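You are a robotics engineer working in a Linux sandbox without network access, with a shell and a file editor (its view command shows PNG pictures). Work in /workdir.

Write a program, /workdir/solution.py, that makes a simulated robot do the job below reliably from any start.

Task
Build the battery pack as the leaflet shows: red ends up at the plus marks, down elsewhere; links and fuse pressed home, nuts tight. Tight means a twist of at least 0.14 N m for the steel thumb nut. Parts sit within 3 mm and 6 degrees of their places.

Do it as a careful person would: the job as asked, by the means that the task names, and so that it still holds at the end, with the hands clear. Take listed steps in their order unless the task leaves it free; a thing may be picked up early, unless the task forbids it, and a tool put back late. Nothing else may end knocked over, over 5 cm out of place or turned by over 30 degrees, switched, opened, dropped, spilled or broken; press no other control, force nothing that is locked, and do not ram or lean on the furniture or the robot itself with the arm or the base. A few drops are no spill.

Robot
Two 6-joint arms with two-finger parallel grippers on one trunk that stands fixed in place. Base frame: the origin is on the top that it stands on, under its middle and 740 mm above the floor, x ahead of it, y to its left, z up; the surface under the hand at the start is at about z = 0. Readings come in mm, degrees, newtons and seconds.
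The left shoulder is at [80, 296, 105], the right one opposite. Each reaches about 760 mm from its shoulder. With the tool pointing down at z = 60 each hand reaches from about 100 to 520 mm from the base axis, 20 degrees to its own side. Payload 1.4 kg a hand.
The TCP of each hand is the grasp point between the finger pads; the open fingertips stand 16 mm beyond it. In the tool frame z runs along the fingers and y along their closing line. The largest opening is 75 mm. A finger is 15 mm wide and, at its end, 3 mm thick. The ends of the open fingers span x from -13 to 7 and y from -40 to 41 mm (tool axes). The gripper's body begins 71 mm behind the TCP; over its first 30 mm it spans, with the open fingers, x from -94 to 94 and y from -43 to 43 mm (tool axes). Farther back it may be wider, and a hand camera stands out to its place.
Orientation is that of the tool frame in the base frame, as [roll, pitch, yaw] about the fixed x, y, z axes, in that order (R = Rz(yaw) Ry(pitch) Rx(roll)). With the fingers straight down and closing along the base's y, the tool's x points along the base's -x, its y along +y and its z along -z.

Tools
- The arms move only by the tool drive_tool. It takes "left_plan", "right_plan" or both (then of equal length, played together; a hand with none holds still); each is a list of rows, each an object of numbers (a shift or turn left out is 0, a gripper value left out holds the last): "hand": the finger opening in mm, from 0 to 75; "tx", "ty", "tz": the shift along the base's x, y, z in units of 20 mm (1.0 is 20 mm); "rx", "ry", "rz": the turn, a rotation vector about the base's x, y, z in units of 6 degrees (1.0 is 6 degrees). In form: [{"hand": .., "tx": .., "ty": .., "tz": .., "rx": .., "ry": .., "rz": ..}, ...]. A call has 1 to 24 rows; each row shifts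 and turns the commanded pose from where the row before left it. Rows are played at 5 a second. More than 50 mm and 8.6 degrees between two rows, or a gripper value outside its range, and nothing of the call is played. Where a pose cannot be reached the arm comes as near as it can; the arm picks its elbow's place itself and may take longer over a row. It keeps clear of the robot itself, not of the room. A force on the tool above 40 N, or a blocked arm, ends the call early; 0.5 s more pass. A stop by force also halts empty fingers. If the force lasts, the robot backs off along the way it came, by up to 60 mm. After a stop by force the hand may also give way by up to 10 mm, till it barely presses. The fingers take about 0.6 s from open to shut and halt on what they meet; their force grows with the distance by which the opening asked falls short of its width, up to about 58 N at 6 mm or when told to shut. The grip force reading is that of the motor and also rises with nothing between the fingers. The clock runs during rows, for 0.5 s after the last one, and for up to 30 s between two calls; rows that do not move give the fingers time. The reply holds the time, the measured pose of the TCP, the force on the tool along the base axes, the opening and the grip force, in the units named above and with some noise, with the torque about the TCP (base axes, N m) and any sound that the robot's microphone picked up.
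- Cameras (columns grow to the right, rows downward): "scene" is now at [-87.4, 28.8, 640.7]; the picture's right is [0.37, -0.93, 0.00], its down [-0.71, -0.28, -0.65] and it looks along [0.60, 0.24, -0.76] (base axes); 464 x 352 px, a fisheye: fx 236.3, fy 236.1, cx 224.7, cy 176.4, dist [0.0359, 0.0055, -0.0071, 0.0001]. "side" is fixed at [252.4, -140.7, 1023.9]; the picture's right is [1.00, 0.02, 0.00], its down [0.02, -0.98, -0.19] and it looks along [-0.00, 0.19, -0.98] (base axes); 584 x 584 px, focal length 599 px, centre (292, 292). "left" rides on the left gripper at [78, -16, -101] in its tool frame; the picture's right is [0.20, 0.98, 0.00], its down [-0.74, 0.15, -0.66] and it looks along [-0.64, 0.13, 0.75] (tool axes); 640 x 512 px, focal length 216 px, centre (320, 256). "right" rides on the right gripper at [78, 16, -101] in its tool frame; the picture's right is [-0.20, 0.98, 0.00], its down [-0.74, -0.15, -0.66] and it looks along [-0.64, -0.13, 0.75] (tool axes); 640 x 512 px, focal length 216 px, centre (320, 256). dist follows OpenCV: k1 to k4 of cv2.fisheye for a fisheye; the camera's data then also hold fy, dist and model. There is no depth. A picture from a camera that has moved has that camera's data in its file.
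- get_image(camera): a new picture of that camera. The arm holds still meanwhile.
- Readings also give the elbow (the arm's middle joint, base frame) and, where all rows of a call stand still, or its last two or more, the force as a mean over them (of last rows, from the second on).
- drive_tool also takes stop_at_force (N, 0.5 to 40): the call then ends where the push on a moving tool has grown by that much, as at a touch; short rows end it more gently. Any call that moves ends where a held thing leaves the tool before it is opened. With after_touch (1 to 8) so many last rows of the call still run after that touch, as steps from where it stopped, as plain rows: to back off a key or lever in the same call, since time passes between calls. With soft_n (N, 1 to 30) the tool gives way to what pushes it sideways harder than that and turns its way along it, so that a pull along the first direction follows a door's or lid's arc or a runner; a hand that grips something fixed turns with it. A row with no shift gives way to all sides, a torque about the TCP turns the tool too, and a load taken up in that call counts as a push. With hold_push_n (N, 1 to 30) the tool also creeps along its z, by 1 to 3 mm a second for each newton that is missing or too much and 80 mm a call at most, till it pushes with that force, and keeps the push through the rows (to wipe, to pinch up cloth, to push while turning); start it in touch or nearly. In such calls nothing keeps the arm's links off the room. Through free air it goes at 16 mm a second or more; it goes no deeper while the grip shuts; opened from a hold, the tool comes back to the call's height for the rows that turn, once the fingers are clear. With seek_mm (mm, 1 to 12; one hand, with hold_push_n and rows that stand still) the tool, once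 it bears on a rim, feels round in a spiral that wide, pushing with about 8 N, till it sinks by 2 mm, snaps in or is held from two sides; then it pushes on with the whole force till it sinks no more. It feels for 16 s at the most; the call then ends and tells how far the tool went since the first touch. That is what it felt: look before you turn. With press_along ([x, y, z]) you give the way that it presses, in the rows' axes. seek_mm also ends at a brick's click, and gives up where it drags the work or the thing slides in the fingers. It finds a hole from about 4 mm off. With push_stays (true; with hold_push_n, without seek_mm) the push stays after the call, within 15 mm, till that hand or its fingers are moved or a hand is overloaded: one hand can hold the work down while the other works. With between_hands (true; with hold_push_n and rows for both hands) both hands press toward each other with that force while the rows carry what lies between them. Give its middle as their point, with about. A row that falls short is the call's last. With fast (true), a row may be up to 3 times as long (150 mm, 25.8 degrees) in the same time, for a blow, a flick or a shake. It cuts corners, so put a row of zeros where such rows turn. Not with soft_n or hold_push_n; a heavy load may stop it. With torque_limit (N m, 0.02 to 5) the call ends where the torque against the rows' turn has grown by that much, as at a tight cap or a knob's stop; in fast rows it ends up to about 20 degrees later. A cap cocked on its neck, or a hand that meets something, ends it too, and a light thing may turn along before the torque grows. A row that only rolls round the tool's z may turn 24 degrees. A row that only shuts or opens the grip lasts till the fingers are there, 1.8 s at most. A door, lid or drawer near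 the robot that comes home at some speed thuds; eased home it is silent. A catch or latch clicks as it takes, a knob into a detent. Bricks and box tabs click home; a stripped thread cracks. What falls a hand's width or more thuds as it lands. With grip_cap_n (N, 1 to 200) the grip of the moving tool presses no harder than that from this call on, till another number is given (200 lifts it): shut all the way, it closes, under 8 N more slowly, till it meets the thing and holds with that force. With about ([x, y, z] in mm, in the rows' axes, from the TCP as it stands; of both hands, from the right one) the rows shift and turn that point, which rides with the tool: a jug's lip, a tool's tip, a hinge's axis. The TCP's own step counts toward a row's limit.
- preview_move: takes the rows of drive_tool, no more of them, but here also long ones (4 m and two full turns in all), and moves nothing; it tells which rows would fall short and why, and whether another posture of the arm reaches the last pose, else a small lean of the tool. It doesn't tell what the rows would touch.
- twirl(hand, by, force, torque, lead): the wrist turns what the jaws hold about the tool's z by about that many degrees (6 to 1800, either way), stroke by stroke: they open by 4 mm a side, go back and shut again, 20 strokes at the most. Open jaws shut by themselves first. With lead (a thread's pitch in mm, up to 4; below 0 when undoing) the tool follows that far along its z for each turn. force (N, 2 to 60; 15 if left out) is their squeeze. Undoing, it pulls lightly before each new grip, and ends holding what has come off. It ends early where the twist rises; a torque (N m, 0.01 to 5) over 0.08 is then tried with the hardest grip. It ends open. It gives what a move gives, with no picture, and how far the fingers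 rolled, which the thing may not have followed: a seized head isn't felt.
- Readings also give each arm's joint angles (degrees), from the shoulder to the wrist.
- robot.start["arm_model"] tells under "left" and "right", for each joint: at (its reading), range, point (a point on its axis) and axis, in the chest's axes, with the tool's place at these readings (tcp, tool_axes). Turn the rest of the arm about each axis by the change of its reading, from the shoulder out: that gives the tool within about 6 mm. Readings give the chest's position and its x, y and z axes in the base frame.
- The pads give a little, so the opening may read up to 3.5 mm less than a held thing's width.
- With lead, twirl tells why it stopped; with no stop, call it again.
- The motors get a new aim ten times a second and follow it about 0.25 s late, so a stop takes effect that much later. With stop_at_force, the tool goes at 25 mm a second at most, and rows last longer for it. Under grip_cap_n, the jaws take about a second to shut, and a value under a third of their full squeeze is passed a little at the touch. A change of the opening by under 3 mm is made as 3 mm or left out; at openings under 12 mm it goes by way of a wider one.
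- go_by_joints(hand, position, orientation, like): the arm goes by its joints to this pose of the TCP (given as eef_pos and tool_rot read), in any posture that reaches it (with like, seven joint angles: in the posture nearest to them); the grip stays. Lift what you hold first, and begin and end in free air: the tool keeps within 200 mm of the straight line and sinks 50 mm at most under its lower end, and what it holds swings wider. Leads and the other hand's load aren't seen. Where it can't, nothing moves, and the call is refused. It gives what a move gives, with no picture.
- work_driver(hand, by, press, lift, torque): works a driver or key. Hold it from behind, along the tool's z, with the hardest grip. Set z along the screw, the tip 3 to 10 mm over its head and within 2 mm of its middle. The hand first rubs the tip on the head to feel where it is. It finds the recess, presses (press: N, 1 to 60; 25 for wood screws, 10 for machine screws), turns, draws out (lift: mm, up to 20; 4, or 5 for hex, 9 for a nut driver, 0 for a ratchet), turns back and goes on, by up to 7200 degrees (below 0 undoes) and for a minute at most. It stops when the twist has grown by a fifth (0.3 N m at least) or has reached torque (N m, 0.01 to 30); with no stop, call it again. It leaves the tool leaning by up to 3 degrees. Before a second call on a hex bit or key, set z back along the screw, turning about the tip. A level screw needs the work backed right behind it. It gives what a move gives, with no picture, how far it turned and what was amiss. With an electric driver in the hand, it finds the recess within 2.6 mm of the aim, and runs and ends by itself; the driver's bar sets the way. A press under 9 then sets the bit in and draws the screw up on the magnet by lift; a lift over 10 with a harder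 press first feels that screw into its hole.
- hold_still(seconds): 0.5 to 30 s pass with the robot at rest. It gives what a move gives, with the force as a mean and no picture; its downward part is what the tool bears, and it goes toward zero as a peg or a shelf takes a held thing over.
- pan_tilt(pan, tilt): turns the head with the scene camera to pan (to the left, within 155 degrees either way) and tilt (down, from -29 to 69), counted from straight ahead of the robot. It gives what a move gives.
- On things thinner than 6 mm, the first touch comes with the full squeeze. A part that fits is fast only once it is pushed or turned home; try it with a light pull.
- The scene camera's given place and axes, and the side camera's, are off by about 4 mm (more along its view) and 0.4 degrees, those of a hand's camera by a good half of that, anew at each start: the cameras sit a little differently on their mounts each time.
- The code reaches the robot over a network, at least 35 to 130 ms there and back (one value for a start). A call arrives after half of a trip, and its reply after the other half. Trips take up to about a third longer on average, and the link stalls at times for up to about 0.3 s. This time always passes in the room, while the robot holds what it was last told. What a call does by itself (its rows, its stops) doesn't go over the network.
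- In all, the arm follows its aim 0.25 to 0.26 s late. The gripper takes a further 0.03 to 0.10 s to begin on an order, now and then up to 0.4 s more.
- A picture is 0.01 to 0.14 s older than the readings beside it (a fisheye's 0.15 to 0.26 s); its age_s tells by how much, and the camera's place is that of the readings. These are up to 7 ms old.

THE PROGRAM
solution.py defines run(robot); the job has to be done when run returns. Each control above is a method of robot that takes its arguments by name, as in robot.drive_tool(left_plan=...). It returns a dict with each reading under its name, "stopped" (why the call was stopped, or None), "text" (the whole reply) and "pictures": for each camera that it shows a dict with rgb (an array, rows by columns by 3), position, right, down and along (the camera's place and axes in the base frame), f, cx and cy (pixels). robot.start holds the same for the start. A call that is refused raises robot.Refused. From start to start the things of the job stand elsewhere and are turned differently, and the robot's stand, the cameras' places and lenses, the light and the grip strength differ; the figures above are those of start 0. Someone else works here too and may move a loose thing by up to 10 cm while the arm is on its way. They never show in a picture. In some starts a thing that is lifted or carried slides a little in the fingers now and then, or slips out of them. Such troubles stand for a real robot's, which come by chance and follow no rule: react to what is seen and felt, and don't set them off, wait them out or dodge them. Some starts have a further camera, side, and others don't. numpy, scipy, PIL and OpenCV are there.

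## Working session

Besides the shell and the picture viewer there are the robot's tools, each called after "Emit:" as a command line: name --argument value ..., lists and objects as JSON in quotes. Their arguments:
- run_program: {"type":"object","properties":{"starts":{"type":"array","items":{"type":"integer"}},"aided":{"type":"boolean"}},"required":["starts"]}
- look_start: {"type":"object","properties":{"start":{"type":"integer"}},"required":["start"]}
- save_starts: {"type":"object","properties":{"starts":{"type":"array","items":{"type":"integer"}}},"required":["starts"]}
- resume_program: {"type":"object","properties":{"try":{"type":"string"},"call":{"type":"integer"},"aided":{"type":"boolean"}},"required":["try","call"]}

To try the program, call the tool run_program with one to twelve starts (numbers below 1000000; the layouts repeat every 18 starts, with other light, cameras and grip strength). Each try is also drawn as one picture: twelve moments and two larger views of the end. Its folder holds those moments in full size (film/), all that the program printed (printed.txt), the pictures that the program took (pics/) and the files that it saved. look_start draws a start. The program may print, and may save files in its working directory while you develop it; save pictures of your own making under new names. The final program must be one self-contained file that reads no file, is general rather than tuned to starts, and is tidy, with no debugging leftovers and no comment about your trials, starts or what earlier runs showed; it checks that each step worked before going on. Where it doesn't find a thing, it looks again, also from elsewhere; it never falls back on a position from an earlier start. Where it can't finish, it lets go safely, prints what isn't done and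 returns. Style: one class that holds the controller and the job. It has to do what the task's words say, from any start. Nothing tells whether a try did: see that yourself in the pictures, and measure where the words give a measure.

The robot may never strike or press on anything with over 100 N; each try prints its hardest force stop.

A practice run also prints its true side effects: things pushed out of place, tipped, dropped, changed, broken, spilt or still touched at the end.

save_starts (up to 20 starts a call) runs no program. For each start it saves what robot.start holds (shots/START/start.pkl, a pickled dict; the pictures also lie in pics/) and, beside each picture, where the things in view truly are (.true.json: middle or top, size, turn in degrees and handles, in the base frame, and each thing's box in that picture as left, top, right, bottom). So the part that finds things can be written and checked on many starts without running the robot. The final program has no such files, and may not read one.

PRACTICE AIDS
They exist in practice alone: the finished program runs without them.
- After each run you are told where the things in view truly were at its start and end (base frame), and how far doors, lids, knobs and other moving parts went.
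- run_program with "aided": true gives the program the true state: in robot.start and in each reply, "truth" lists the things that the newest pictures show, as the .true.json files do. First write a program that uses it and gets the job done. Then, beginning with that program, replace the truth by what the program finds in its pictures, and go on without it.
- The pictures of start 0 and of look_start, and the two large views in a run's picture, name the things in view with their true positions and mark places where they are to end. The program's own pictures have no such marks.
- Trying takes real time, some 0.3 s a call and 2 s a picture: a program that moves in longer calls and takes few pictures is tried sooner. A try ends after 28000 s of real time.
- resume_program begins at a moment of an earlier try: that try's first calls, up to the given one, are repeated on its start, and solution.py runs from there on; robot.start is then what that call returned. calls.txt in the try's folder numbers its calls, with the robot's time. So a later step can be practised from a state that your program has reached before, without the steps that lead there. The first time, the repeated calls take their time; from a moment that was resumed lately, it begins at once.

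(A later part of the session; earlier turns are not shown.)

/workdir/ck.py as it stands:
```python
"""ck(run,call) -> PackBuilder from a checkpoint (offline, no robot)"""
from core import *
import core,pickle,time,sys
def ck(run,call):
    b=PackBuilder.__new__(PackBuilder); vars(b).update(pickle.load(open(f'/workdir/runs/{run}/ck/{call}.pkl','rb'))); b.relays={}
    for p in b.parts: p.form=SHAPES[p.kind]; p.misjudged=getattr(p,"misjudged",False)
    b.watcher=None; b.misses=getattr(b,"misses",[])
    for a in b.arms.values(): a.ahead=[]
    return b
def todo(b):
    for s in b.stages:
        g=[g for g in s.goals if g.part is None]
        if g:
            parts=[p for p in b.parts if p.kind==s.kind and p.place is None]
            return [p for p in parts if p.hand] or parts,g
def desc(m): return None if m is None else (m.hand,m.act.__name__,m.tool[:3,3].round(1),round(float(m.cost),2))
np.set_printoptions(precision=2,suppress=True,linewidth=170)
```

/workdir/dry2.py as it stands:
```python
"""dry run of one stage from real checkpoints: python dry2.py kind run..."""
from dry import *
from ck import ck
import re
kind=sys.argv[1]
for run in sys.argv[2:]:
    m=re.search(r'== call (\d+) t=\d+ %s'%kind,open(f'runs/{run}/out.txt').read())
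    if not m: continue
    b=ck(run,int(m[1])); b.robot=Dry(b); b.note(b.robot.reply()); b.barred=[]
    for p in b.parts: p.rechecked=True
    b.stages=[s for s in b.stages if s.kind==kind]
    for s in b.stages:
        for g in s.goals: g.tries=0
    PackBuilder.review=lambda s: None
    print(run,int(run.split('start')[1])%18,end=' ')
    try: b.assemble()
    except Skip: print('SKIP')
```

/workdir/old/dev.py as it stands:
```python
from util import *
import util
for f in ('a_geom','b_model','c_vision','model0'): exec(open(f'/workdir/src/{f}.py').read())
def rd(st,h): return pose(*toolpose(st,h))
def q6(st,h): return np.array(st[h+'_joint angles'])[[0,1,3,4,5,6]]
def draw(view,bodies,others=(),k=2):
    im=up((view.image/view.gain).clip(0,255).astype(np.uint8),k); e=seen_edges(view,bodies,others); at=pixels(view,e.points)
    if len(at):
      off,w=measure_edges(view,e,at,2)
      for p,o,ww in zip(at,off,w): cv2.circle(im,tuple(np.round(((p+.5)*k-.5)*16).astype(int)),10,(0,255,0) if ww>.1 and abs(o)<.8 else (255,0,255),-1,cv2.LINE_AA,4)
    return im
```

```bash
cd /workdir && cat devjob.py && cat build.py && ls && wc -l src/*.py solution.py
```

```text
"""dev instrumentation: logging, checkpoints (ck/N.pkl), view metadata (looks.pkl)"""
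from devlog import *
import copy,json
def instrument(G,b,tap):
    np_=np; B=G['PackBuilder']; twist,inverse,apart=G['twist'],G['inverse'],G['apart']
    os.makedirs('ck',exist_ok=True); looks=open('looks.pkl','ab')
    f1=lambda a: '['+' '.join('%.1f'%x for x in np.ravel(a))+']'
    tilt=lambda T: int(round(np.degrees(np.arccos(np.clip(-T[2,2],-1,1)))*np.sign(-T[2,0]+1e-3)))
    def wrap(name,fn):
        orig=getattr(B,name); setattr(B,name,lambda self,*a,**k: fn(orig,self,*a,**k))
    st=dict(depth=0)
    def advance(o,self,*a):
        state={k:v for k,v in vars(self).items() if k not in('robot','relays','reply')}
        pickle.dump(state,open('ck/%d.pkl'%tap.n,'wb')); print('== call',tap.n,'t=%.0f'%tap.t,a[0],len(a[1]),'cpu %.0f'%time.process_time(),'MB',__import__('resource').getrusage(0).ru_maxrss//1000)
        return o(self,*a)
    def fasten(o,self,goal):
        print('== call',tap.n,'t=%.0f'%tap.t,goal.part.kind,0,'cpu %.0f'%time.process_time()); print(' FASTEN'); return o(self,goal)
    def follow(o,self,hand,postures,*a,**k):
        r=o(self,hand,postures,*a,**k); d=apart(self.arms[hand].read,G['chain'](hand,postures[-1])[0])[0]
        if r=='held back' or d>12 and not r: print('   LAG %.0f'%d,r)
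        return r
    def plan(o,self,parts,goals,*a,**k):
        t=time.process_time(); m=o(self,parts,goals,*a,**k)
        print(' plan %.1fs'%(time.process_time()-t),None if m is None else (m.hand,m.act.__name__,'tilt',tilt(m.tool),f1(m.tool[:3,3]),'cost %.1f'%m.cost,hasattr(m,'grip') and 'w%.0f'%m.grip.width+' awkward'*bool(np.any(getattr(m.grip,'off',0))))); return m
    def look(o,self,hand):
        before=self.tool(hand); v=o(self,hand); v.pic=tap.npic
        m=copy.copy(v); m.image=None; m.n=tap.n; ids={id(f):k for k,f in G['SHAPES'].items()}
        m.own=[]; part=self.arms[hand].part; m.held=part and (part.kind,part.in_hand); m.parts=[(p.kind,p.frame) for p in self.parts if p.hand is None]; m.other=(self.tool(G['OTHER'][hand]),self.arms[G['OTHER'][hand]].width)
        pickle.dump(m,looks); looks.flush()
        if self.surveyed: print('  look',tap.npic,hand[0],'sure' if v.sure else 'UNSURE','%.2f/%d'%st['reg'],f1(twist(inverse(before)@v.tool)),'tcp',f1(v.tool[:3,3]))
        return v
    reg=G['register']
    def register(*a):
        f=reg(*a); st['reg']=(f.score,f.count); return f
    G['register']=register
    al=G['align']
    def align(*a):
        f=al(*a); st['al']=f; return f
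    G['align']=align
    ov=G['overlap']
    def overlap(*a):
        f=ov(*a); st['ov']=f; return f
    G['overlap']=overlap
    rf=G['refit']
    def refit(*a):
        f=rf(*a); st['al']=f; st['ov']=2*f.merit-f.score; return f
    G['refit']=refit
    NAMES=dict(cell='lithium',holder='holder',link='link',spacer='spacer',board='board',nut='nut',fuse='fuse')
    from util import origin
    org=np.array(origin(int(os.getcwd().split('start')[-1])%18))
    def err(part,frame):
        T=[t for t in (tap.last.get('truth') or []) if NAMES[part.kind] in t['name'] and 'centre' in t]
        if not T: return ''
        d=G['apply'](frame,G['middle_of'](part.form))-(np.array([t['centre'] for t in T])-org); k=np.linalg.norm(d,axis=1).argmin()
        return 'ERR '+f1(d[k]) if np.linalg.norm(d[k])<25 else ''
    tag=lambda f: 'e%.2f/%d o%.2f%s%s'%(f.score,f.count,st['ov'],' FAR'*bool(f.far),' BAD'*(not f.good))
    def standing(o,self,part,frame,views):
        f=o(self,part,frame,views); print('   standing',len(views),'right'*bool(f.right)+'WRONG'*bool(f.wrong),part.kind,tag(f),f1(f.frame[:3,3]-frame[:3,3]),'%.1fdeg'%apart(frame,f.frame)[1],err(part,frame)); return f
    def sight(o,self,part,view,*a,**k):
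        old=part.frame; r=None
        try: r=o(self,part,view,*a,**k); return r
        finally: f=st['al']; print('   sight',part.kind,'OK' if r is not None else 'NO',tag(f),'moved',f1(f.frame[:3,3]-old[:3,3]),'%.1fdeg'%apart(old,f.frame)[1],err(part,part.frame))
    def follow_load(o,self,hand,views,*a,**k):
        part=self.arms[hand].part; old=part.in_hand; r=o(self,hand,views,*a,**k); f=st['al']; P=G['pose'](G['PAD_MIDDLE']); W=self.tool(hand)@part.in_hand
        print('   load'+'2'*(len(views)>1),tag(f),'slip',f1(twist(inverse(P)@part.in_hand@inverse(old)@P)),'w%.1f'%self.arms[hand].width,'at',f1(W[:3,3]),'z',f1(W[:2,2]*57.3),'yaw %.1f'%np.degrees(np.arctan2(W[1,0],W[0,0])),err(part,W)); return r
    def tighten(o,self,hand,frame):
        r=o(self,hand,frame); print('   tight',r)
        if str(int(os.getcwd().split('start')[-1])) in json.load(open('/workdir/mix.json')).get('ramp',[]):
            for k in range(14):
                self.note(tap.drive_tool(**{hand+'_plan':[{'rz':-.4},{},{}]})); print('   ramp',k,self.reply[hand+'_torque'],self.reply[hand+'_ft_force'],self.reply[hand+'_tool_rot'][2])
        return r
    def roll(o,self,hand,frame,tool,rolls,*a,**k):
        R=self.tool(hand); r=o(self,hand,frame,tool,rolls,*a,**k)
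        if k: print('   roll',len(rolls) and (rolls[0],rolls[-1]),k,'by %.0f'%G['angles'](self.tool(hand)[:3,:3]@R[:3,:3].T)[2],self.reply[hand+'_torque'],r)
        return r
    def settle(o,self,hand,tool,*a,**k):
        n=tap.n; e0=self.tool(hand)[:3,3]-tool[:3,3]; r=o(self,hand,tool,*a,**k)
        if tap.n>n: print('   settle',tap.n-n,f1(e0),'->',f1(self.tool(hand)[:3,3]-tool[:3,3]),'%.1fdeg'%apart(self.tool(hand),tool)[1])
        return r
    def drive(o,self,hand,rows,**k):
        t=tap.t; p=self.tool(hand)[:3,3]; r=o(self,hand,rows,**k)
        if k and 'torque_limit' not in k or (len(rows)<3 and 'hand' in rows[0]): print('   drive',tap.n,{a:b for a,b in k.items() if a!='press_along'},rows[0].get('hand'),'%.1fs'%(tap.t-t),'went',f1(self.tool(hand)[:3,3]-p),'F',f1(self.reply[hand+'_ft_force']),'w%.1f'%self.arms[hand].width,'g%.0f'%self.reply[hand+'_finger_force'])
        return r
    def detect(o,self,views,kinds,*a,**k):
        n=len(self.parts); t=time.process_time(); o(self,views,kinds,*a,**k)
        print(' detect %d views %.0fs'%(len(views),time.process_time()-t),' '.join('%s%s%.2f%s'%(p.kind[:2],f1(p.frame[:3,3].round()).replace('.0',''),p.score,'' if p.flat else 't') for p in self.parts[n:]))
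    for n,f in list(locals().items()):
        if n in('advance','plan','look','sight','follow_load','settle','drive','detect','standing','tighten','roll','fasten','follow'): wrap(n,f)
def job(G,robot,tweak=None):
    b=G['PackBuilder'].__new__(G['PackBuilder'])
    if robot.start['time']>1:
        path=open('/workdir/resume.txt').read().strip(); vars(b).update(pickle.load(open(path,'rb'))); b.robot=robot; b.relays={}; b.note(robot.start)
        robot.n=int(os.path.basename(path)[:-4]); robot.t=robot.start['time']
        for p in b.parts: p.form=G['SHAPES'][p.kind]
        b.misses=getattr(b,'misses',[])
        for s in b.stages:
            for g in s.goals: g.tries=getattr(g,'tries',0)
        instrument(G,b,robot)
    else:
        b.__init__(robot); instrument(G,b,robot); b.prepare()
    if tweak: tweak(b)
    b.assemble()
import glob,sys
core=''.join(open(f).read() for f in sorted(glob.glob('/workdir/src/[a-z]*_*.py'),key=lambda f:(f.split('/')[-1][0],f.split('/')[-1][1]!='_',f)))
open('/workdir/core.py','w').write(core)
if len(sys.argv)>1: open('/workdir/solution.py','w').write(core+(open(f'/workdir/tails/{sys.argv[1]}.py').read() if sys.argv[1]!='final' else ''))
G.pkl
__pycache__
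both.sh
build.py
ck.py
core.py
dev.py
devjob.py
devlog.py
dry.py
dry2.py
ed.py
errs.py
ex.py
fi.py
kin.py
lg.sh
lk.py
lk2.py
mix.json
old
pics
reg.pkl
resume.txt
runs
seg.sh
shots
sm.py
solution.py
src
start0
t10.py
t11.py
t12.py
t13.py
t14.py
t15.py
t16.py
t17.py
t18.py
t19.py
t20.py
t21.py
t22.py
t23.py
t24.py
t25.py
t26.py
t27.py
t28.py
t29.py
t30.py
t31.py
t32.py
t33.py
t34.py
t35.py
t36.py
t37.py
t38.py
t39.py
t40.py
t41.py
t42.py
t43.py
t8.py
t9.py
tails
util.py
v
   276 src/a_geom.py
   126 src/b2_things.py
   149 src/b_model.py
   435 src/c2_find.py
   346 src/c_vision.py
   173 src/d_grips.py
   291 src/e1_motion.py
   173 src/e2_look.py
   268 src/e3_plan.py
   425 src/e4_handle.py
   129 src/e5_job.py
  2791 solution.py
  5582 total
```

```bash
cd /workdir && cat devlog.py
```

```text
import pickle,time,sys,os,contextlib,traceback
import numpy as np
class Tap:
    """wraps robot: counts calls, logs replies"""
    def __init__(s,robot): s._r=robot; s.start=robot.start; s.Refused=robot.Refused; s.n=0; s.t=0; s.npic=0; s.real=0
    def __getattr__(s,name):
        f=getattr(s._r,name)
        def call(**k):
            t=time.time(); r=f(**k); s.n+=1; s.real+=time.time()-t; s.t=r.get('time',s.t); s.npic+=name=='get_image'; s.last=r
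            for line in r.get('text','').split('\n'):
                if (name!='get_image' or 'heard' in line) and line.strip() and not line.strip().startswith(('time','left_','right_','chest','head','left joints allow','right joints allow','stops so far','hardest press')): print('   [%d %s]'%(s.n,name),line[:330])
            return r
        return call
def pack(v):
    import copy
    v=copy.copy(v); v.image=v.image.astype(np.uint8); return v
def logged(fn):
    def run(robot):
        with open('out.txt','w',buffering=1) as f, contextlib.redirect_stdout(f):
            np.set_printoptions(suppress=True,precision=2,linewidth=200); tap=Tap(robot)
            try: fn(tap)
            except Exception: traceback.print_exc(file=f); print('CRASH',traceback.format_exc()[-300:],file=sys.__stdout__)
        print('calls',tap.n,'pics',tap.npic,'sim %.0f cpu %.0f wait %.0f'%(tap.t,time.process_time(),tap.real))
    return run
```

```bash
cd /workdir && sed -i "s/self\.reply\[/tap.last[/g; s/'%s%s%.2f%s'%(p.kind\[:2\],f1(p.frame\[:3,3\].round()).replace('.0',''),p.score,/'%s%s%s'%(p.kind[:2],f1(p.frame[:3,3].round()).replace('.0',''),/" devjob.py && grep -n "score\|tap.last" devjob.py | cut -c1-150 && python build.py final && (time timeout 550 python dry.py 0 2>&1 | tail -30)
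```

```text
34:        f=reg(*a); st['reg']=(f.score,f.count); return f
46:        f=rf(*a); st['al']=f; st['ov']=2*f.merit-f.score; return f
52:        T=[t for t in (tap.last.get('truth') or []) if NAMES[part.kind] in t['name'] and 'centre' in t]
56:    tag=lambda f: 'e%.2f/%d o%.2f%s%s'%(f.score,f.count,st['ov'],' FAR'*bool(f.far),' BAD'*(not f.good))
70:                self.note(tap.drive_tool(**{hand+'_plan':[{'rz':-.4},{},{}]})); print('   ramp',k,tap.last[hand+'_torque'],tap.last[hand+'_ft_force
74:        if k: print('   roll',len(rolls) and (rolls[0],rolls[-1]),k,'by %.0f'%G['angles'](self.tool(hand)[:3,:3]@R[:3,:3].T)[2],tap.last[hand+'_tor
82:        if k and 'torque_limit' not in k or (len(rows)<3 and 'hand' in rows[0]): print('   drive',tap.n,{a:b for a,b in k.items() if a!='press_alon
Lp9(2) L>10(1) Lp20(2) L>19(1) Lp20(2) L>19(1) Lp19(2) L>19(1) The battery pack is built.
Lp0(4) Lx-62(4) R>19(-0) Rp35(5) Rx-61(4) L>9(-0) Rp40(5) Rx-55(4) L>19(-0) Lp0(5) Lx-54(4) R>19(0) The battery pack is built.
Lp9(2) L>10(1) The battery pack is built.
Rp20(5) Rx60(4) L>10(-0) Rp20(5) Rx51(4) L>9(-0) Lp21(5) Lx-35(4) R>9(0) Rp-30(8) Rx-47(5) L>10(0) The battery pack is built.
Rp19(2) R>19(1) Rp-10(6) Rv-10(5) Lp10(2) L>10(-0) The battery pack is built.
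Rp14(7) Rv9(6) Lp19(2) L>20(-0) The battery pack is built.
Lp9(3) L>10(2) Rp9(3) R>9(2) The battery pack is built.
Rp0(6) Rx-49(5) L>19(0) The battery pack is built.
0 sim 1268 calls 531 cpu 59
real	0m59.526s
user	0m58.084s
sys	0m0.534s
```

```bash
cd /workdir && cat src/e5_job.py src/e4_handle.py
```

```text
    # ------------------------------------------------------------ the job

    def prepare(self):
        """Finds the fixture, calibrates both hands and finds the parts."""
        self.find_fixture()
        for hand in HANDS:
            self.back_off(hand)
        views = self.survey(20)
        for hand in HANDS:
            self.calibrate(hand, views)
        leaflet = leaflet_in(views)
        self.leaflet, self.surveyed = self.leaflet if leaflet is None else leaflet, True
        self.detect(views, LOOKS)
        self.plus = plus_marks(views, self.scenery() + self.resting())
        self.base = base_shape(self.plus)
        self.stages = self.leaflet_steps()

    def leaflet_steps(self):
        """The steps of the leaflet: a name, a kind of part and the places that it goes to."""
        upright = [shift(x, y, SEAT_FLOOR) for (x, y), plus in zip(SEATS, self.plus) if plus]
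        inverted = [shift(x, y, SEAT_FLOOR + 65) @ UPSIDE_DOWN for (x, y), plus in zip(SEATS, self.plus) if not plus]
        stages = [("cells, red end up", "cell", upright), ("cells, red end down", "cell", inverted),
                  ("cell holder", "holder", [shift(z=SHOULDER)]),
                  ("links", "link", [shift(0, y, SHOULDER + 8) for y in ROWS]),
                  ("spacers", "spacer", [shift(0, y, SHOULDER + 8) for y in STUDS]),
                  ("board", "board", [shift(z=SHOULDER + 22)]),
                  ("nuts", "nut", [shift(0, y, SHOULDER + 23.6) for y in STUDS]),
                  ("fuse", "fuse", [shift(0, FUSE_Y, SHOULDER + 31.6) @ spin(z=90)])]
        return [SimpleNamespace(name=name, kind=kind,
                                goals=[SimpleNamespace(frame=frame, part=None, done=False, tries=0)
                                       for frame in frames])
                for name, kind, frames in stages]

    def advance(self, kind, goals):
        """Makes one move toward filling one of these goals."""
        parts = [part for part in self.parts if part.kind == kind and part.place is None]
        if not parts:
            self.detect(self.survey(20), [kind])
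            raise Setback("a %s had to be looked for again" % kind)
        strays = [part for part in parts
                  if distance_to(self.base, part.frame[None, :3, 3] * (1, 1, 0) + 20 * UP)[0] < 5]
        parts = [part for part in parts if part.hand] or strays or parts
        move = self.plan(parts, goals)
        part = move.part if move else parts[0]
        point, loose = apply(part.frame, middle_of(part.form)), part.hand is None
        try:
            if move is None:
                raise Lost(part, "no way to handle the %s" % kind)
            move.act(move)
        except Setback as trouble:
            self.barred += [move.tool] if move else []
            if loose and part.hand is None:
                self.misses.append(point)
                if self.misgiving(point) > 0.2:
                    raise Lost(part, str(trouble)) from trouble
            raise

    def complete(self, stage):
        """Works at a step of the leaflet; returns whether all its parts are in."""
        patience = 10 + 2 * len(stage.goals)
        for _ in range(4 * patience):
            empty = [goal for goal in stage.goals if goal.part is None]
            slack = [goal for goal in stage.goals if goal.part and not goal.done and goal.tries < 3]
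            if not patience or not empty + slack:
                break
            try:
                if slack:
                    self.fasten(slack[0])
                else:
                    self.advance(stage.kind, empty)
            except Setback as trouble:
                print("Trying anew: %s." % trouble)
                patience -= 1
                if isinstance(trouble, Lost) and trouble.part.hand is None:
                    self.recover(trouble.part, stage.goals)
        return all(goal.part for goal in stage.goals)

    def recover(self, part, goals):
        """Takes back that a part is in its place, if it was thought to be, and finds it."""
        if part.place:
            part.place.part, part.place.done, part.place = None, False, None
        with contextlib.suppress(Setback):
            self.find_again(part, goals)

    def review(self):
        """Looks whether the parts that were put in still stand in their places; those that do not are to do again."""
        views = self.close_views((SHOULDER + 12) * UP, 3)
        for part in [part for part in self.parts if part.place and views]:
            found = self.standing(part, part.frame, views)
            if found.count > 60 and not found.right:
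                print("Trying anew: a %s is not seen in its place." % part.kind)
                self.recover(part, [part.place])

    def finish(self):
        """Puts down what a hand still holds, takes both hands clear and tells what is not done."""
        for hand, arm in self.arms.items():
            with contextlib.suppress(Setback):
                move = arm.part and self.shedding(arm.part)
                if move:
                    self.put_down(move)
        for hand in HANDS:
            with contextlib.suppress(Setback):
                self.park(hand)
        undone = [stage.name for stage in self.stages or self.leaflet_steps()
                  if not all(goal.done for goal in stage.goals)]
        print("Not done: %s." % "; ".join(undone) if undone else "The battery pack is built.")

    def assemble(self):
        for _ in range(2 * len(self.stages)):
            stage = next((stage for stage in self.stages if not all(goal.part for goal in stage.goals)), None)
            if stage is None or not self.complete(stage):
                break
            if stage.kind == "cell":
                self.review()
        self.finish()

    def build(self):
        for _ in range(3):
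            try:
                self.prepare()
                break
            except Setback as trouble:
                print("Trying anew: %s." % trouble)
        self.assemble()


def run(robot):
    PackBuilder(robot).build()

    # ------------------------------------------------------------ keeping track of parts

    def fit_to(self, part, frame, doubts, views, guesses=()):
        others = self.landmarks() + self.scenery() + self.resting(part)
        return refit(part.kind, frame, doubts, views, others, self.random, guesses)

    def standing(self, part, frame, views):
        """The fit of a part that should stand at a pose in the pack, with whether it does or clearly does not.

        A part that has yet to be pressed or turned home may stand higher.
        """
        play = FITS[part.kind].entry * (part.kind in FASTENED)
        raised = [moved(frame, height * UP) for height in np.arange(2, play, 2)]
        doubts = [level_doubt(frame, 0.5, 1, 1, 1), level_doubt(frame, 0.6, 5, 3, 2)]
        found = self.fit_to(part, frame, doubts, views, raised)
        miss = found.frame[:3, 3] - frame[:3, 3]
        found.height = np.clip(miss[2], 0, play)
        near = np.linalg.norm(miss - found.height * UP) < 3.5 and found.frame[:3, 2] @ frame[:3, 2] > 0.96
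        found.right = near and found.good and max(found.score, found.merit * (part.kind in LATCHED)) > 0.5
        found.wrong = found.absent or found.good and not near
        return found

    def sight(self, part, view, least=0.0):
        """Fits a part anew to a fresh view of an empty hand, with this merit at least; returns how it moved."""
        frame, level = part.frame, (0.25, 0.25) if part.flat else (0.8, 2)
        doubts = [doubt(slack / 2, slack / 3) if part.hand else level_doubt(frame, slack, *level, 2 * slack)
                  for slack in (1.5, 5)]
        found = self.fit_to(part, frame, doubts, [view])
        if not part.hand and (found.merit < least or found.absent and not found.good):
            raise Lost(part, "the %s is not seen as it was thought to lie" % part.kind)
        if found.good:
            part.frame = found.frame
        return part.frame @ inverse(frame)

    def follow_load(self, hand, views, slack):
        """Fits the part in a hand to views, and notes if it may have slid between the pads by more than the slack."""
        part, tool = self.arms[hand].part, self.tool(hand)
        doubts = [carry_cover(doubt(slide, 0.2, slide, 0.3, 2 * slide, 0.3), pose(-PAD_MIDDLE) @ part.in_hand)
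                  for slide in (slack, 3.5, 11)]
        sunk = [tool @ moved(part.in_hand, -depth * unit(tool[2, :3] * (1, 0, 1))) for depth in (3, 6, 9, 12)]
        found = self.fit_to(part, tool @ part.in_hand, doubts, views, sunk)
        part.slid = not found.good or len(views) == 1 and (part.slid or found.far)
        if found.good:
            part.in_hand = inverse(tool) @ found.frame

    def check_hold(self, hand):
        """Raises a setback if the hand has lost its part."""
        arm = self.arms[hand]
        part = arm.part
        if not holds(arm.width, part.grip):
            part.frame, part.hand, arm.part = self.tool(hand) @ part.in_hand, None, None
            raise Lost(part, "the %s is not in the %s hand" % (part.kind, hand))

    def look_with_load(self, hand, slack=0.2):
        """Sees where a hand and its part are; with the other hand's camera too, if that one watches."""
        self.check_hold(hand)
        views = [self.look(each) for each in (hand, OTHER[hand]) if each in (hand, self.watcher)]
        self.follow_load(hand, [view for view in views if view.sure or view.hand == hand], slack)

    def watch(self, hand, frame):
        """Lets the other hand watch, from another side, how the part in a hand goes down to a pose."""
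        arm, tool = self.arms[hand], self.tool(hand)
        point = apply(tool @ arm.part.in_hand, lower_end(arm.part.form, frame))
        arm.ahead = [self.aimed(hand, self.tool_over(hand, frame, height)) for height in (0, HOVER / 2, HOVER)]
        with contextlib.suppress(Setback):
            if self.look_at(OTHER[hand], point, 160, [unit((tool @ arm.mount)[:3, 3] - point), -tool[:3, 2]]):
                self.watcher = OTHER[hand]
        arm.ahead = []
        self.look_with_load(hand, 1.5)

    def close_views(self, point, count):
        views = []
        for hand in sorted(HANDS, key=lambda hand: abs(apply(self.world, point)[1] - ARM_FOOT[hand][1])):
            with contextlib.suppress(Setback):
                self.park(OTHER[hand])
                while len(views) < count:
                    view = self.look_at(hand, point, 150, [unit(view.frame[:3, 3] - point) for view in views])
                    if view is None:
                        break
                    views.append(view)
            if len(views) == count:
                break
        return views

    def find_again(self, part, goals):
        """Looks for a part in the places that it may have slipped into, where it was, about there and everywhere."""
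        point = apply(part.frame, middle_of(part.form))
        point[2] = min(point[2], 40 if distance_to(self.base, point[None] * (1, 1, 0))[0] > 15 else 112)
        views = self.close_views(point, 3)
        for goal in [goal for goal in goals if views and goal.part is None]:
            found = self.standing(part, goal.frame, views)
            if found.right and found.merit > 0.6:
                return self.assign(part, goal, part.kind not in FASTENED, found.height)
        known = [other for other in self.parts if other is not part]
        for more in (0, 8, 20):
            views += self.survey(more, point if more < 20 else None) if more else []
            self.parts = list(known)
            self.detect(views, [part.kind], rechecked=True)
            if not all(found.doubtful for found in self.parts[len(known):]):
                return

    # ------------------------------------------------------------ taking and leaving parts

    def set_width(self, hand, width):
        self.drive(hand, [{"hand": float(min(width, OPEN))}])

    def withdraw(self, hand, distance, way=UP):
        """Moves the tool straight away, by less if the arm does not reach; returns whether its load held it back."""
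        for share in (1, 0.6, 0.3):
            with contextlib.suppress(Setback):
                aim = moved(self.tool(hand), share * distance * way)
                short = self.slide(hand, aim, 14) != OUT_OF_REACH and apart(self.tool(hand), aim)[0] > 11
                if short and not self.arms[hand].part:
                    self.slide(hand, aim, 14)
                return short
        return False

    def close_in(self, hand, part, grip, planned, way):
        """Comes at a part from this side, aiming by the hand's camera, and shuts; returns its pose in the tool."""
        tool = planned
        self.travel(hand, self.posture(hand, moved(tool, HOVER * way)), min(OPEN, grip.width + PICK_GAP))
        try:
            for distance in (14, 0, 0):
                tool = self.sight(part, self.look(hand), 0.58 if distance and not part.rechecked else 0) @ tool
                if far_off(tool, planned):
                    raise Setback("the %s lies a little elsewhere" % part.kind)
                if distance:
                    self.settle(hand, moved(tool, HOVER * way), 2.0, 5.0 if way is UP else 2.0)
                across, along = (1.2, 3.0 if way is UP else 1.2) if distance else (0.7, 0.7)
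                if self.settle(hand, moved(tool, distance * way), across, along):
                    raise Setback("the way to the %s is blocked" % part.kind)
            self.set_width(hand, 0)
            if not holds(self.arms[hand].width, grip):
                self.set_width(hand, grip.width + PICK_GAP)
                raise Lost(part, "the %s hand missed the %s" % (hand, part.kind))
        except Setback:
            self.withdraw(hand, HOVER - np.dot(self.tool(hand)[:3, 3] - tool[:3, 3], way), way)
            raise
        return untwist(twist(inverse(self.tool(hand)) @ tool) * IN_PADS) @ inverse(grip.tool)

    def pick(self, move):
        hand, part = move.hand, move.part
        self.park(OTHER[hand])
        part.in_hand = self.close_in(hand, part, move.grip, move.tool, UP)
        self.arms[hand].part, part.hand, part.grip, part.slid = part, hand, move.grip, not part.flat
        self.look_with_load(hand, 0.7)
        low = self.tool(hand)
        stuck = self.withdraw(hand, HOVER)
        self.look_with_load(hand, 0.5)
        if stuck:
            self.drive(hand, [{"tz": -HOVER / 80}] * 3)
            self.slide(hand, low)
            self.let_go(hand, PICK_GAP)
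            raise Lost(part, "the %s is stuck" % part.kind)

    def shove(self, move):
        """Pushes a part along with the shut fingertips; it has to be found again after that."""
        hand, part = move.hand, move.part
        self.park(OTHER[hand])
        self.travel(hand, self.posture(hand, moved(move.tool, HOVER * UP)), 0)
        for step in [HOVER * UP, 12 * UP, *np.linspace(0, SHOVE, 6)[:, None] * move.way]:
            self.look(hand)
            if self.settle(hand, moved(move.tool, step), 1.5, 0.8):
                break
        self.withdraw(hand, HOVER)
        part.frame = moved(part.frame, step * (0.8, 0.8, 0))
        raise Lost(part, "the %s had to be pushed out of its spot" % part.kind)

    def carry(self, hand, tool, frame=None):
        """Takes a loaded hand to a tool pose; a part that is to go down to a pose from there is watched as needed."""
        part = self.arms[hand].part
        planned = part.in_hand
        self.travel(hand, self.posture(hand, tool))
        self.look_with_load(hand)
        if frame is not None and (part.slid or part.kind == "fuse"):
            self.watch(hand, frame)
        if far_off(inverse(part.in_hand), inverse(planned)):
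            raise Setback("the %s has slid in the %s hand" % (part.kind, hand))

    def hand_over(self, move):
        """Holds a part out in the air for the other hand, which takes it from another side."""
        giver, taker, part = move.hand, OTHER[move.hand], move.part
        self.carry(giver, move.tool)
        part.frame, part.regrips = self.tool(giver) @ part.in_hand, part.regrips + 1
        tool = part.frame @ move.taking
        part.in_hand = self.close_in(taker, part, move.grip, tool, -tool[:3, 2])
        self.set_width(giver, part.grip.width + PICK_GAP)
        self.arms[giver].part, self.arms[taker].part, part.hand, part.grip = None, part, taker, move.grip
        self.withdraw(giver, HOVER, -self.tool(giver)[:3, 2])
        self.park(giver)
        self.look_with_load(taker, 0.7)

    def let_go(self, hand, gap):
        arm = self.arms[hand]
        part = arm.part
        part.frame, part.hand, arm.part = self.tool(hand) @ part.in_hand, None, None
        self.set_width(hand, part.grip.width + gap)
        self.withdraw(hand, HOVER)

    def tool_over(self, hand, frame, height):
        """The pose of the tool that holds its part this high over a pose."""
        return moved(frame @ inverse(self.arms[hand].part.in_hand), height * UP)

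    def load_miss(self, hand, frame):
        """How far the lowest end of the part in a hand is from where it is at this pose."""
        part = self.arms[hand].part
        end = lower_end(part.form, frame)
        return apply(self.tool(hand) @ part.in_hand, end) - apply(frame, end)

    def line_up(self, hand, frame, height, across):
        """Brings the part in a hand this high over a pose and this near across; returns whether the way was free."""
        part = self.arms[hand].part
        first = part.in_hand
        for _ in range(4):
            end = apply(part.in_hand, lower_end(part.form, frame))
            blocked = self.settle(hand, self.tool_over(hand, frame, height), across, 1.0, end)
            self.look_with_load(hand)
            miss = self.load_miss(hand, frame)
            if np.hypot(*miss[:2]) < 1.3 * across and abs(miss[2] - height) < 1.6:
                break
            if blocked or far_off(inverse(part.in_hand), inverse(first)):
                return False
        return True

    def bring_over(self, hand, frame, height):
        self.park(OTHER[hand])
        self.carry(hand, self.tool_over(hand, frame, height), frame)

    def put_down(self, move):
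        """Leaves the part in a hand on the table, to be gripped anew."""
        hand, part = move.hand, move.part
        frame = moved(move.tool @ part.in_hand, -DROP * UP)
        self.bring_over(hand, frame, HOVER + DROP)
        if not self.line_up(hand, frame, 5, 2.0) and move.rest is not None:
            self.withdraw(hand, HOVER)
            part.misjudged = True
            raise Setback("the %s cannot be put down so" % part.kind)
        self.slide(hand, self.tool_over(hand, frame, max(-1.0, self.load_miss(hand, frame)[2] - 8)), 3)
        self.let_go(hand, PICK_GAP)
        part.frame, part.flat, part.regrips = frame if move.rest is None else move.rest, True, part.regrips + 1
        part.rechecked = False
        if move.rest is None:
            raise Lost(part, "the %s was left as it hung" % part.kind)
        self.sight(part, self.look(hand))

    # ------------------------------------------------------------ fitting parts into the pack

    def push(self, hand, frame, force, rows=8, **options):
        """Pushes the part in a hand straight down with this force; returns its height over its place then."""
        self.press(hand, force, rows, **options)
        self.look_with_load(hand)
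        return self.load_miss(hand, frame)[2]

    def sink(self, hand, frame, height):
        """Lowers the part in a hand toward this height over its place; returns the height that it has then."""
        self.slide(hand, self.tool_over(hand, frame, height), 3)
        self.look_with_load(hand)
        return self.load_miss(hand, frame)[2]

    def astray(self, hand, frame):
        """Whether a hand holds its part clearly beside its place."""
        pads = apply(self.tool(hand), PAD_MIDDLE) - apply(self.tool_over(hand, frame, 0), PAD_MIDDLE)
        return min(np.hypot(*miss[:2]) for miss in (pads, self.load_miss(hand, frame))) > 5.5

    def enter(self, hand, frame, fitting, reach):
        """Gets the part in a hand past the rim of its place, feeling this far round; returns whether it did."""
        latched, inside = self.arms[hand].part.kind in LATCHED, fitting.entry - fitting.bite
        if not self.line_up(hand, frame, fitting.entry + 2.5, 0.4):
            return False
        height = self.sink(hand, frame, fitting.entry - 4.5)
        if height > inside and np.hypot(*self.load_miss(hand, frame)[:2]) > 2.5:
            self.withdraw(hand, 6)
            self.line_up(hand, frame, fitting.entry + 2, 0.5)
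        elif latched and height > inside - 1.5:
            height = self.push(hand, frame, fitting.pushes[0])
        if height > inside - 1.5 * latched and not self.snaps:
            height = self.push(hand, frame, fitting.pushes[0], 2, seek_mm=reach)
            height -= (fitting.bite - 1.1) * (np.hypot(*self.load_miss(hand, frame)[:2]) < 1.2)
        return height <= inside and not self.astray(hand, frame)

    def press_home(self, hand, frame, fitting):
        """Takes the part in a hand from inside its rim down to its place; returns whether it may be let go there."""
        part = self.arms[hand].part
        latched, height = part.kind in LATCHED, self.load_miss(hand, frame)[2]
        while height > 6 and not latched:
            aim = max(height - 11, 2)
            height = self.sink(hand, frame, aim)
            if height > aim + 3:
                break
        for force in fitting.pushes:
            if self.snaps:
                break
            height = self.push(hand, frame, force)
            if height < 1.5 and not latched:
                break
        upright = (self.tool(hand) @ part.in_hand)[:3, 2] @ frame[:3, 2] > 0.96
        return upright and not self.astray(hand, frame) and (latched or height < 4.5)

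    def snap_home(self, hand, part, frame):
        """Presses with the shut fingertips on the middle of a part, then on its ends; returns whether it snaps home."""
        rotation = self.tool(hand)[:3, :3]
        tip = np.array([1.5 - np.clip(40 * rotation[2, 0], -4, 4), 0, TIP])
        self.set_width(hand, 0)
        for side in (0, 0.55, -0.55):
            tool = pose(apply(frame, part.form.most * (side, 0, 1)) - rotation @ tip, rotation)
            for height in (14, 8):
                self.settle(hand, moved(tool, height * UP), 0.5, 1.0, tip)
                self.look(hand)
            self.slide(hand, moved(tool, 2 * UP), 3)
            self.press(hand, 22 if side else 30, 12)
            self.withdraw(hand, HOVER)
            if self.snaps:
                break
        return self.snaps > 0

    def fit_in(self, move):
        """Feels the part in a hand into its place, presses or turns it home and lets go."""
        hand, part, fitting = move.hand, move.part, FITS[move.part.kind]
        frame = move.tool @ part.in_hand
        for reach in (2.5, 3.5, 5):
            self.bring_over(hand, frame, fitting.rise)
            self.snaps = 0
            inside = self.enter(hand, frame, fitting, reach)
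            if inside and (part.kind == "nut" or self.press_home(hand, frame, fitting)) or self.snaps:
                break
            self.withdraw(hand, fitting.rise - self.load_miss(hand, frame)[2])
            part.slid = True
        else:
            part.misjudged = True
            raise Setback("the %s does not go into its place" % part.kind)
        self.leave(hand, frame, move.goal)

    def leave(self, hand, frame, goal):
        """Lets go of the part in a hand at its goal, a nut after turning it home, and checks that it sits there."""
        part = self.arms[hand].part
        firm = self.tighten(hand, frame) if part.kind == "nut" else self.snaps > 0
        self.let_go(hand, RELEASE_GAP)
        found = self.standing(part, frame, [self.look(hand)])
        if not (firm or found.right or found.wrong):
            views = self.close_views(apply(frame, middle_of(part.form)), 3)
            found = self.standing(part, frame, views or [self.look(hand)])
        if not (firm or found.right) and (found.wrong or found.count > 60 or part.kind in FASTENED):
            raise Lost(part, "the %s does not sit in its place" % part.kind)
        self.assign(part, goal, firm or part.kind not in FASTENED, found.height)

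    def assign(self, part, goal, done, height=0.0):
        part.frame, part.flat = moved(goal.frame, (not done) * height * UP), False
        part.place, goal.part, goal.done = goal, part, done

    def fasten(self, goal):
        """Goes back to a part that stands in its place but is not fast, and presses or turns it home."""
        part, goal.tries, self.snaps = goal.part, goal.tries + 1, 0
        found = self.fitting_stances(part, goal.frame[None], grips(part.kind))
        if not np.isfinite(found.cost).any():
            raise Setback("no way to fasten the %s" % part.kind)
        k = found.cost.argmin()
        hand, tool, grip = HANDS[found.hand[k]], found.tool[k], grips(part.kind)[found.way[k]]
        self.barred.append(tool)
        self.park(OTHER[hand])
        if part.kind == "nut":
            part.in_hand = self.close_in(hand, part, grip, part.frame @ inverse(goal.frame) @ tool, UP)
            self.arms[hand].part, part.hand, part.grip = part, hand, grip
            return self.leave(hand, tool @ inverse(grip.tool), goal)
        self.travel(hand, self.posture(hand, moved(tool, (HOVER + 6) * UP)), 20)
        self.look(hand)
        if self.snap_home(hand, part, goal.frame):
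            self.assign(part, goal, True)
        elif not self.standing(part, goal.frame, [self.look(hand)]).right:
            raise Lost(part, "the %s does not sit in its place" % part.kind)

    def roll_range(self, hand, frame, tool):
        """The rolls about a stud, from the most to the least, that the tool can make from this pose on a nut."""
        part, rolls = self.arms[hand].part, 7.5 * np.arange(-32, 33)
        tools = frame @ [spin(z=roll) for roll in rolls] @ inverse(frame) @ tool
        good = joint_room(self.postures(hand, moved(tools, 5 * UP))) > 1.5
        centres, radii = self.balls(hand, self.postures(hand, tools), part.grip.width + PICK_GAP)
        good &= clearance(centres, radii + 6 * (radii > 12), self.obstacles(part)) > 0.5
        good &= self.gaps(hand, self.postures(hand, tools), part.grip.width + PICK_GAP, []) > 8
        ends = np.r_[-1, np.flatnonzero(~good & (rolls != 0)), len(rolls)]
        return rolls[ends[ends < 32].max() + 1:ends[ends > 32].min()][::-1]

    def roll(self, hand, frame, tool, rolls, pace=16, **options):
        """Turns the tool about a stud through these rolls; returns why it was stopped, if it was."""
        path = [self.aimed(hand, frame @ spin(z=roll) @ inverse(frame) @ tool) for roll in rolls]
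        return self.follow(hand, path, pace, **options) if path else None

    def tighten(self, hand, frame):
        """Runs the nut in a hand down its stud, stroke by stroke; returns whether it is tight.

        Where a stroke ends on the torque, a slow one with a fresh grip and more torque has to end so too.
        """
        part, height, snug, stops = self.arms[hand].part, self.load_miss(hand, frame)[2], False, 0
        grip, tool = frame @ part.grip.usual, moved(self.tool(hand), -0.7 * UP)
        with contextlib.suppress(Setback):
            self.park(OTHER[hand], alone=True)
        rolls = self.roll_range(hand, frame, grip)

        def rolled():
            return rolls.mean() + angles(self.tool(hand)[:3, :3] @ (turn(rolls.mean() * UP) @ grip[:3, :3]).T)[2]

        stroke = rolls[rolls < 0]
        for _ in range(50):
            start = rolled()
            stopped = self.roll(hand, frame, tool, stroke, 4 if snug else 16, torque_limit=TIGHT if snug else SNUG)
            height -= (start - rolled()) * PITCH / 360
            twisted = "torque" in (stopped or "")
            stops += twisted
            if twisted and height > 3:
                start, twisted = rolled(), False
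                self.roll(hand, frame, tool, rolls[rolls > start][::-1])
                height += (rolled() - start) * PITCH / 360
            if twisted and snug or stops > 4 or height < -4:
                return twisted
            self.set_width(hand, part.grip.width + PICK_GAP)
            tool, snug = moved(grip, max(0, height) * UP), twisted
            self.roll(hand, frame, tool, rolls[rolls > rolled()][::-1])
            self.look(hand)
            with contextlib.suppress(Setback):
                self.settle(hand, frame @ spin(z=rolls[0]) @ inverse(frame) @ tool, 0.8, 0.8)
            self.set_width(hand, 0)
            if not holds(self.arms[hand].width, part.grip):
                break
            stroke = rolls[1:7 if snug else None]
        return False
```

```bash
cd /workdir && cat mix.json && cat tails/mix.py tails/all.py && (timeout 400 python dry2.py link 031_start110 2>&1 | tail -8); df -h /workdir | tail -1; du -sh runs
```

```text
{"*":[4,4,1,4,2,1,2,1],"weak":[]}

import sys; sys.path.insert(0,'/workdir')
from devjob import *
def tweak(b):
    n=int(os.getcwd().split('start')[-1]); J=json.load(open('/workdir/mix.json')); want=J.get(str(n),J['*'])
    for s,k in zip(b.stages,want): s.goals=s.goals[:k]
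    if n in J.get('weak',[]):
        for k in LATCHED: FITS[k].pushes=(2,)
        o=PackBuilder.roll; st=[0]; h=globals()['holds']
        def roll(self,*a,**k):
            st[0]+=bool(k); return o(self,*a,**k)
        def holds(w,g):
            if st[0] in(3,18): st[0]+=1; return False
            return h(w,g)
        PackBuilder.roll=roll; globals()['holds']=holds
@logged
def run(robot): job(globals(),robot,tweak)

import sys; sys.path.insert(0,'/workdir')
from devjob import *
@logged
def run(robot): job(globals(),robot)
031_start110 2 Rp10(5) Rx48(4) L>19(0) Rp-20(6) Rx-59(4) L>19(0) Rp-17(8) Rx-47(7) L>-10(2) Rp13(11) Rv8(8) Lp19(5) Lx-57(4) R>9(-1) The battery pack is built.
/dev/vda        252G   16G   66G  20% /
15G	runs
```

```bash
cd /workdir && python build.py all && mkdir -p old/src036 && cp src/*.py old/src036/
```

```text
(no output)
```

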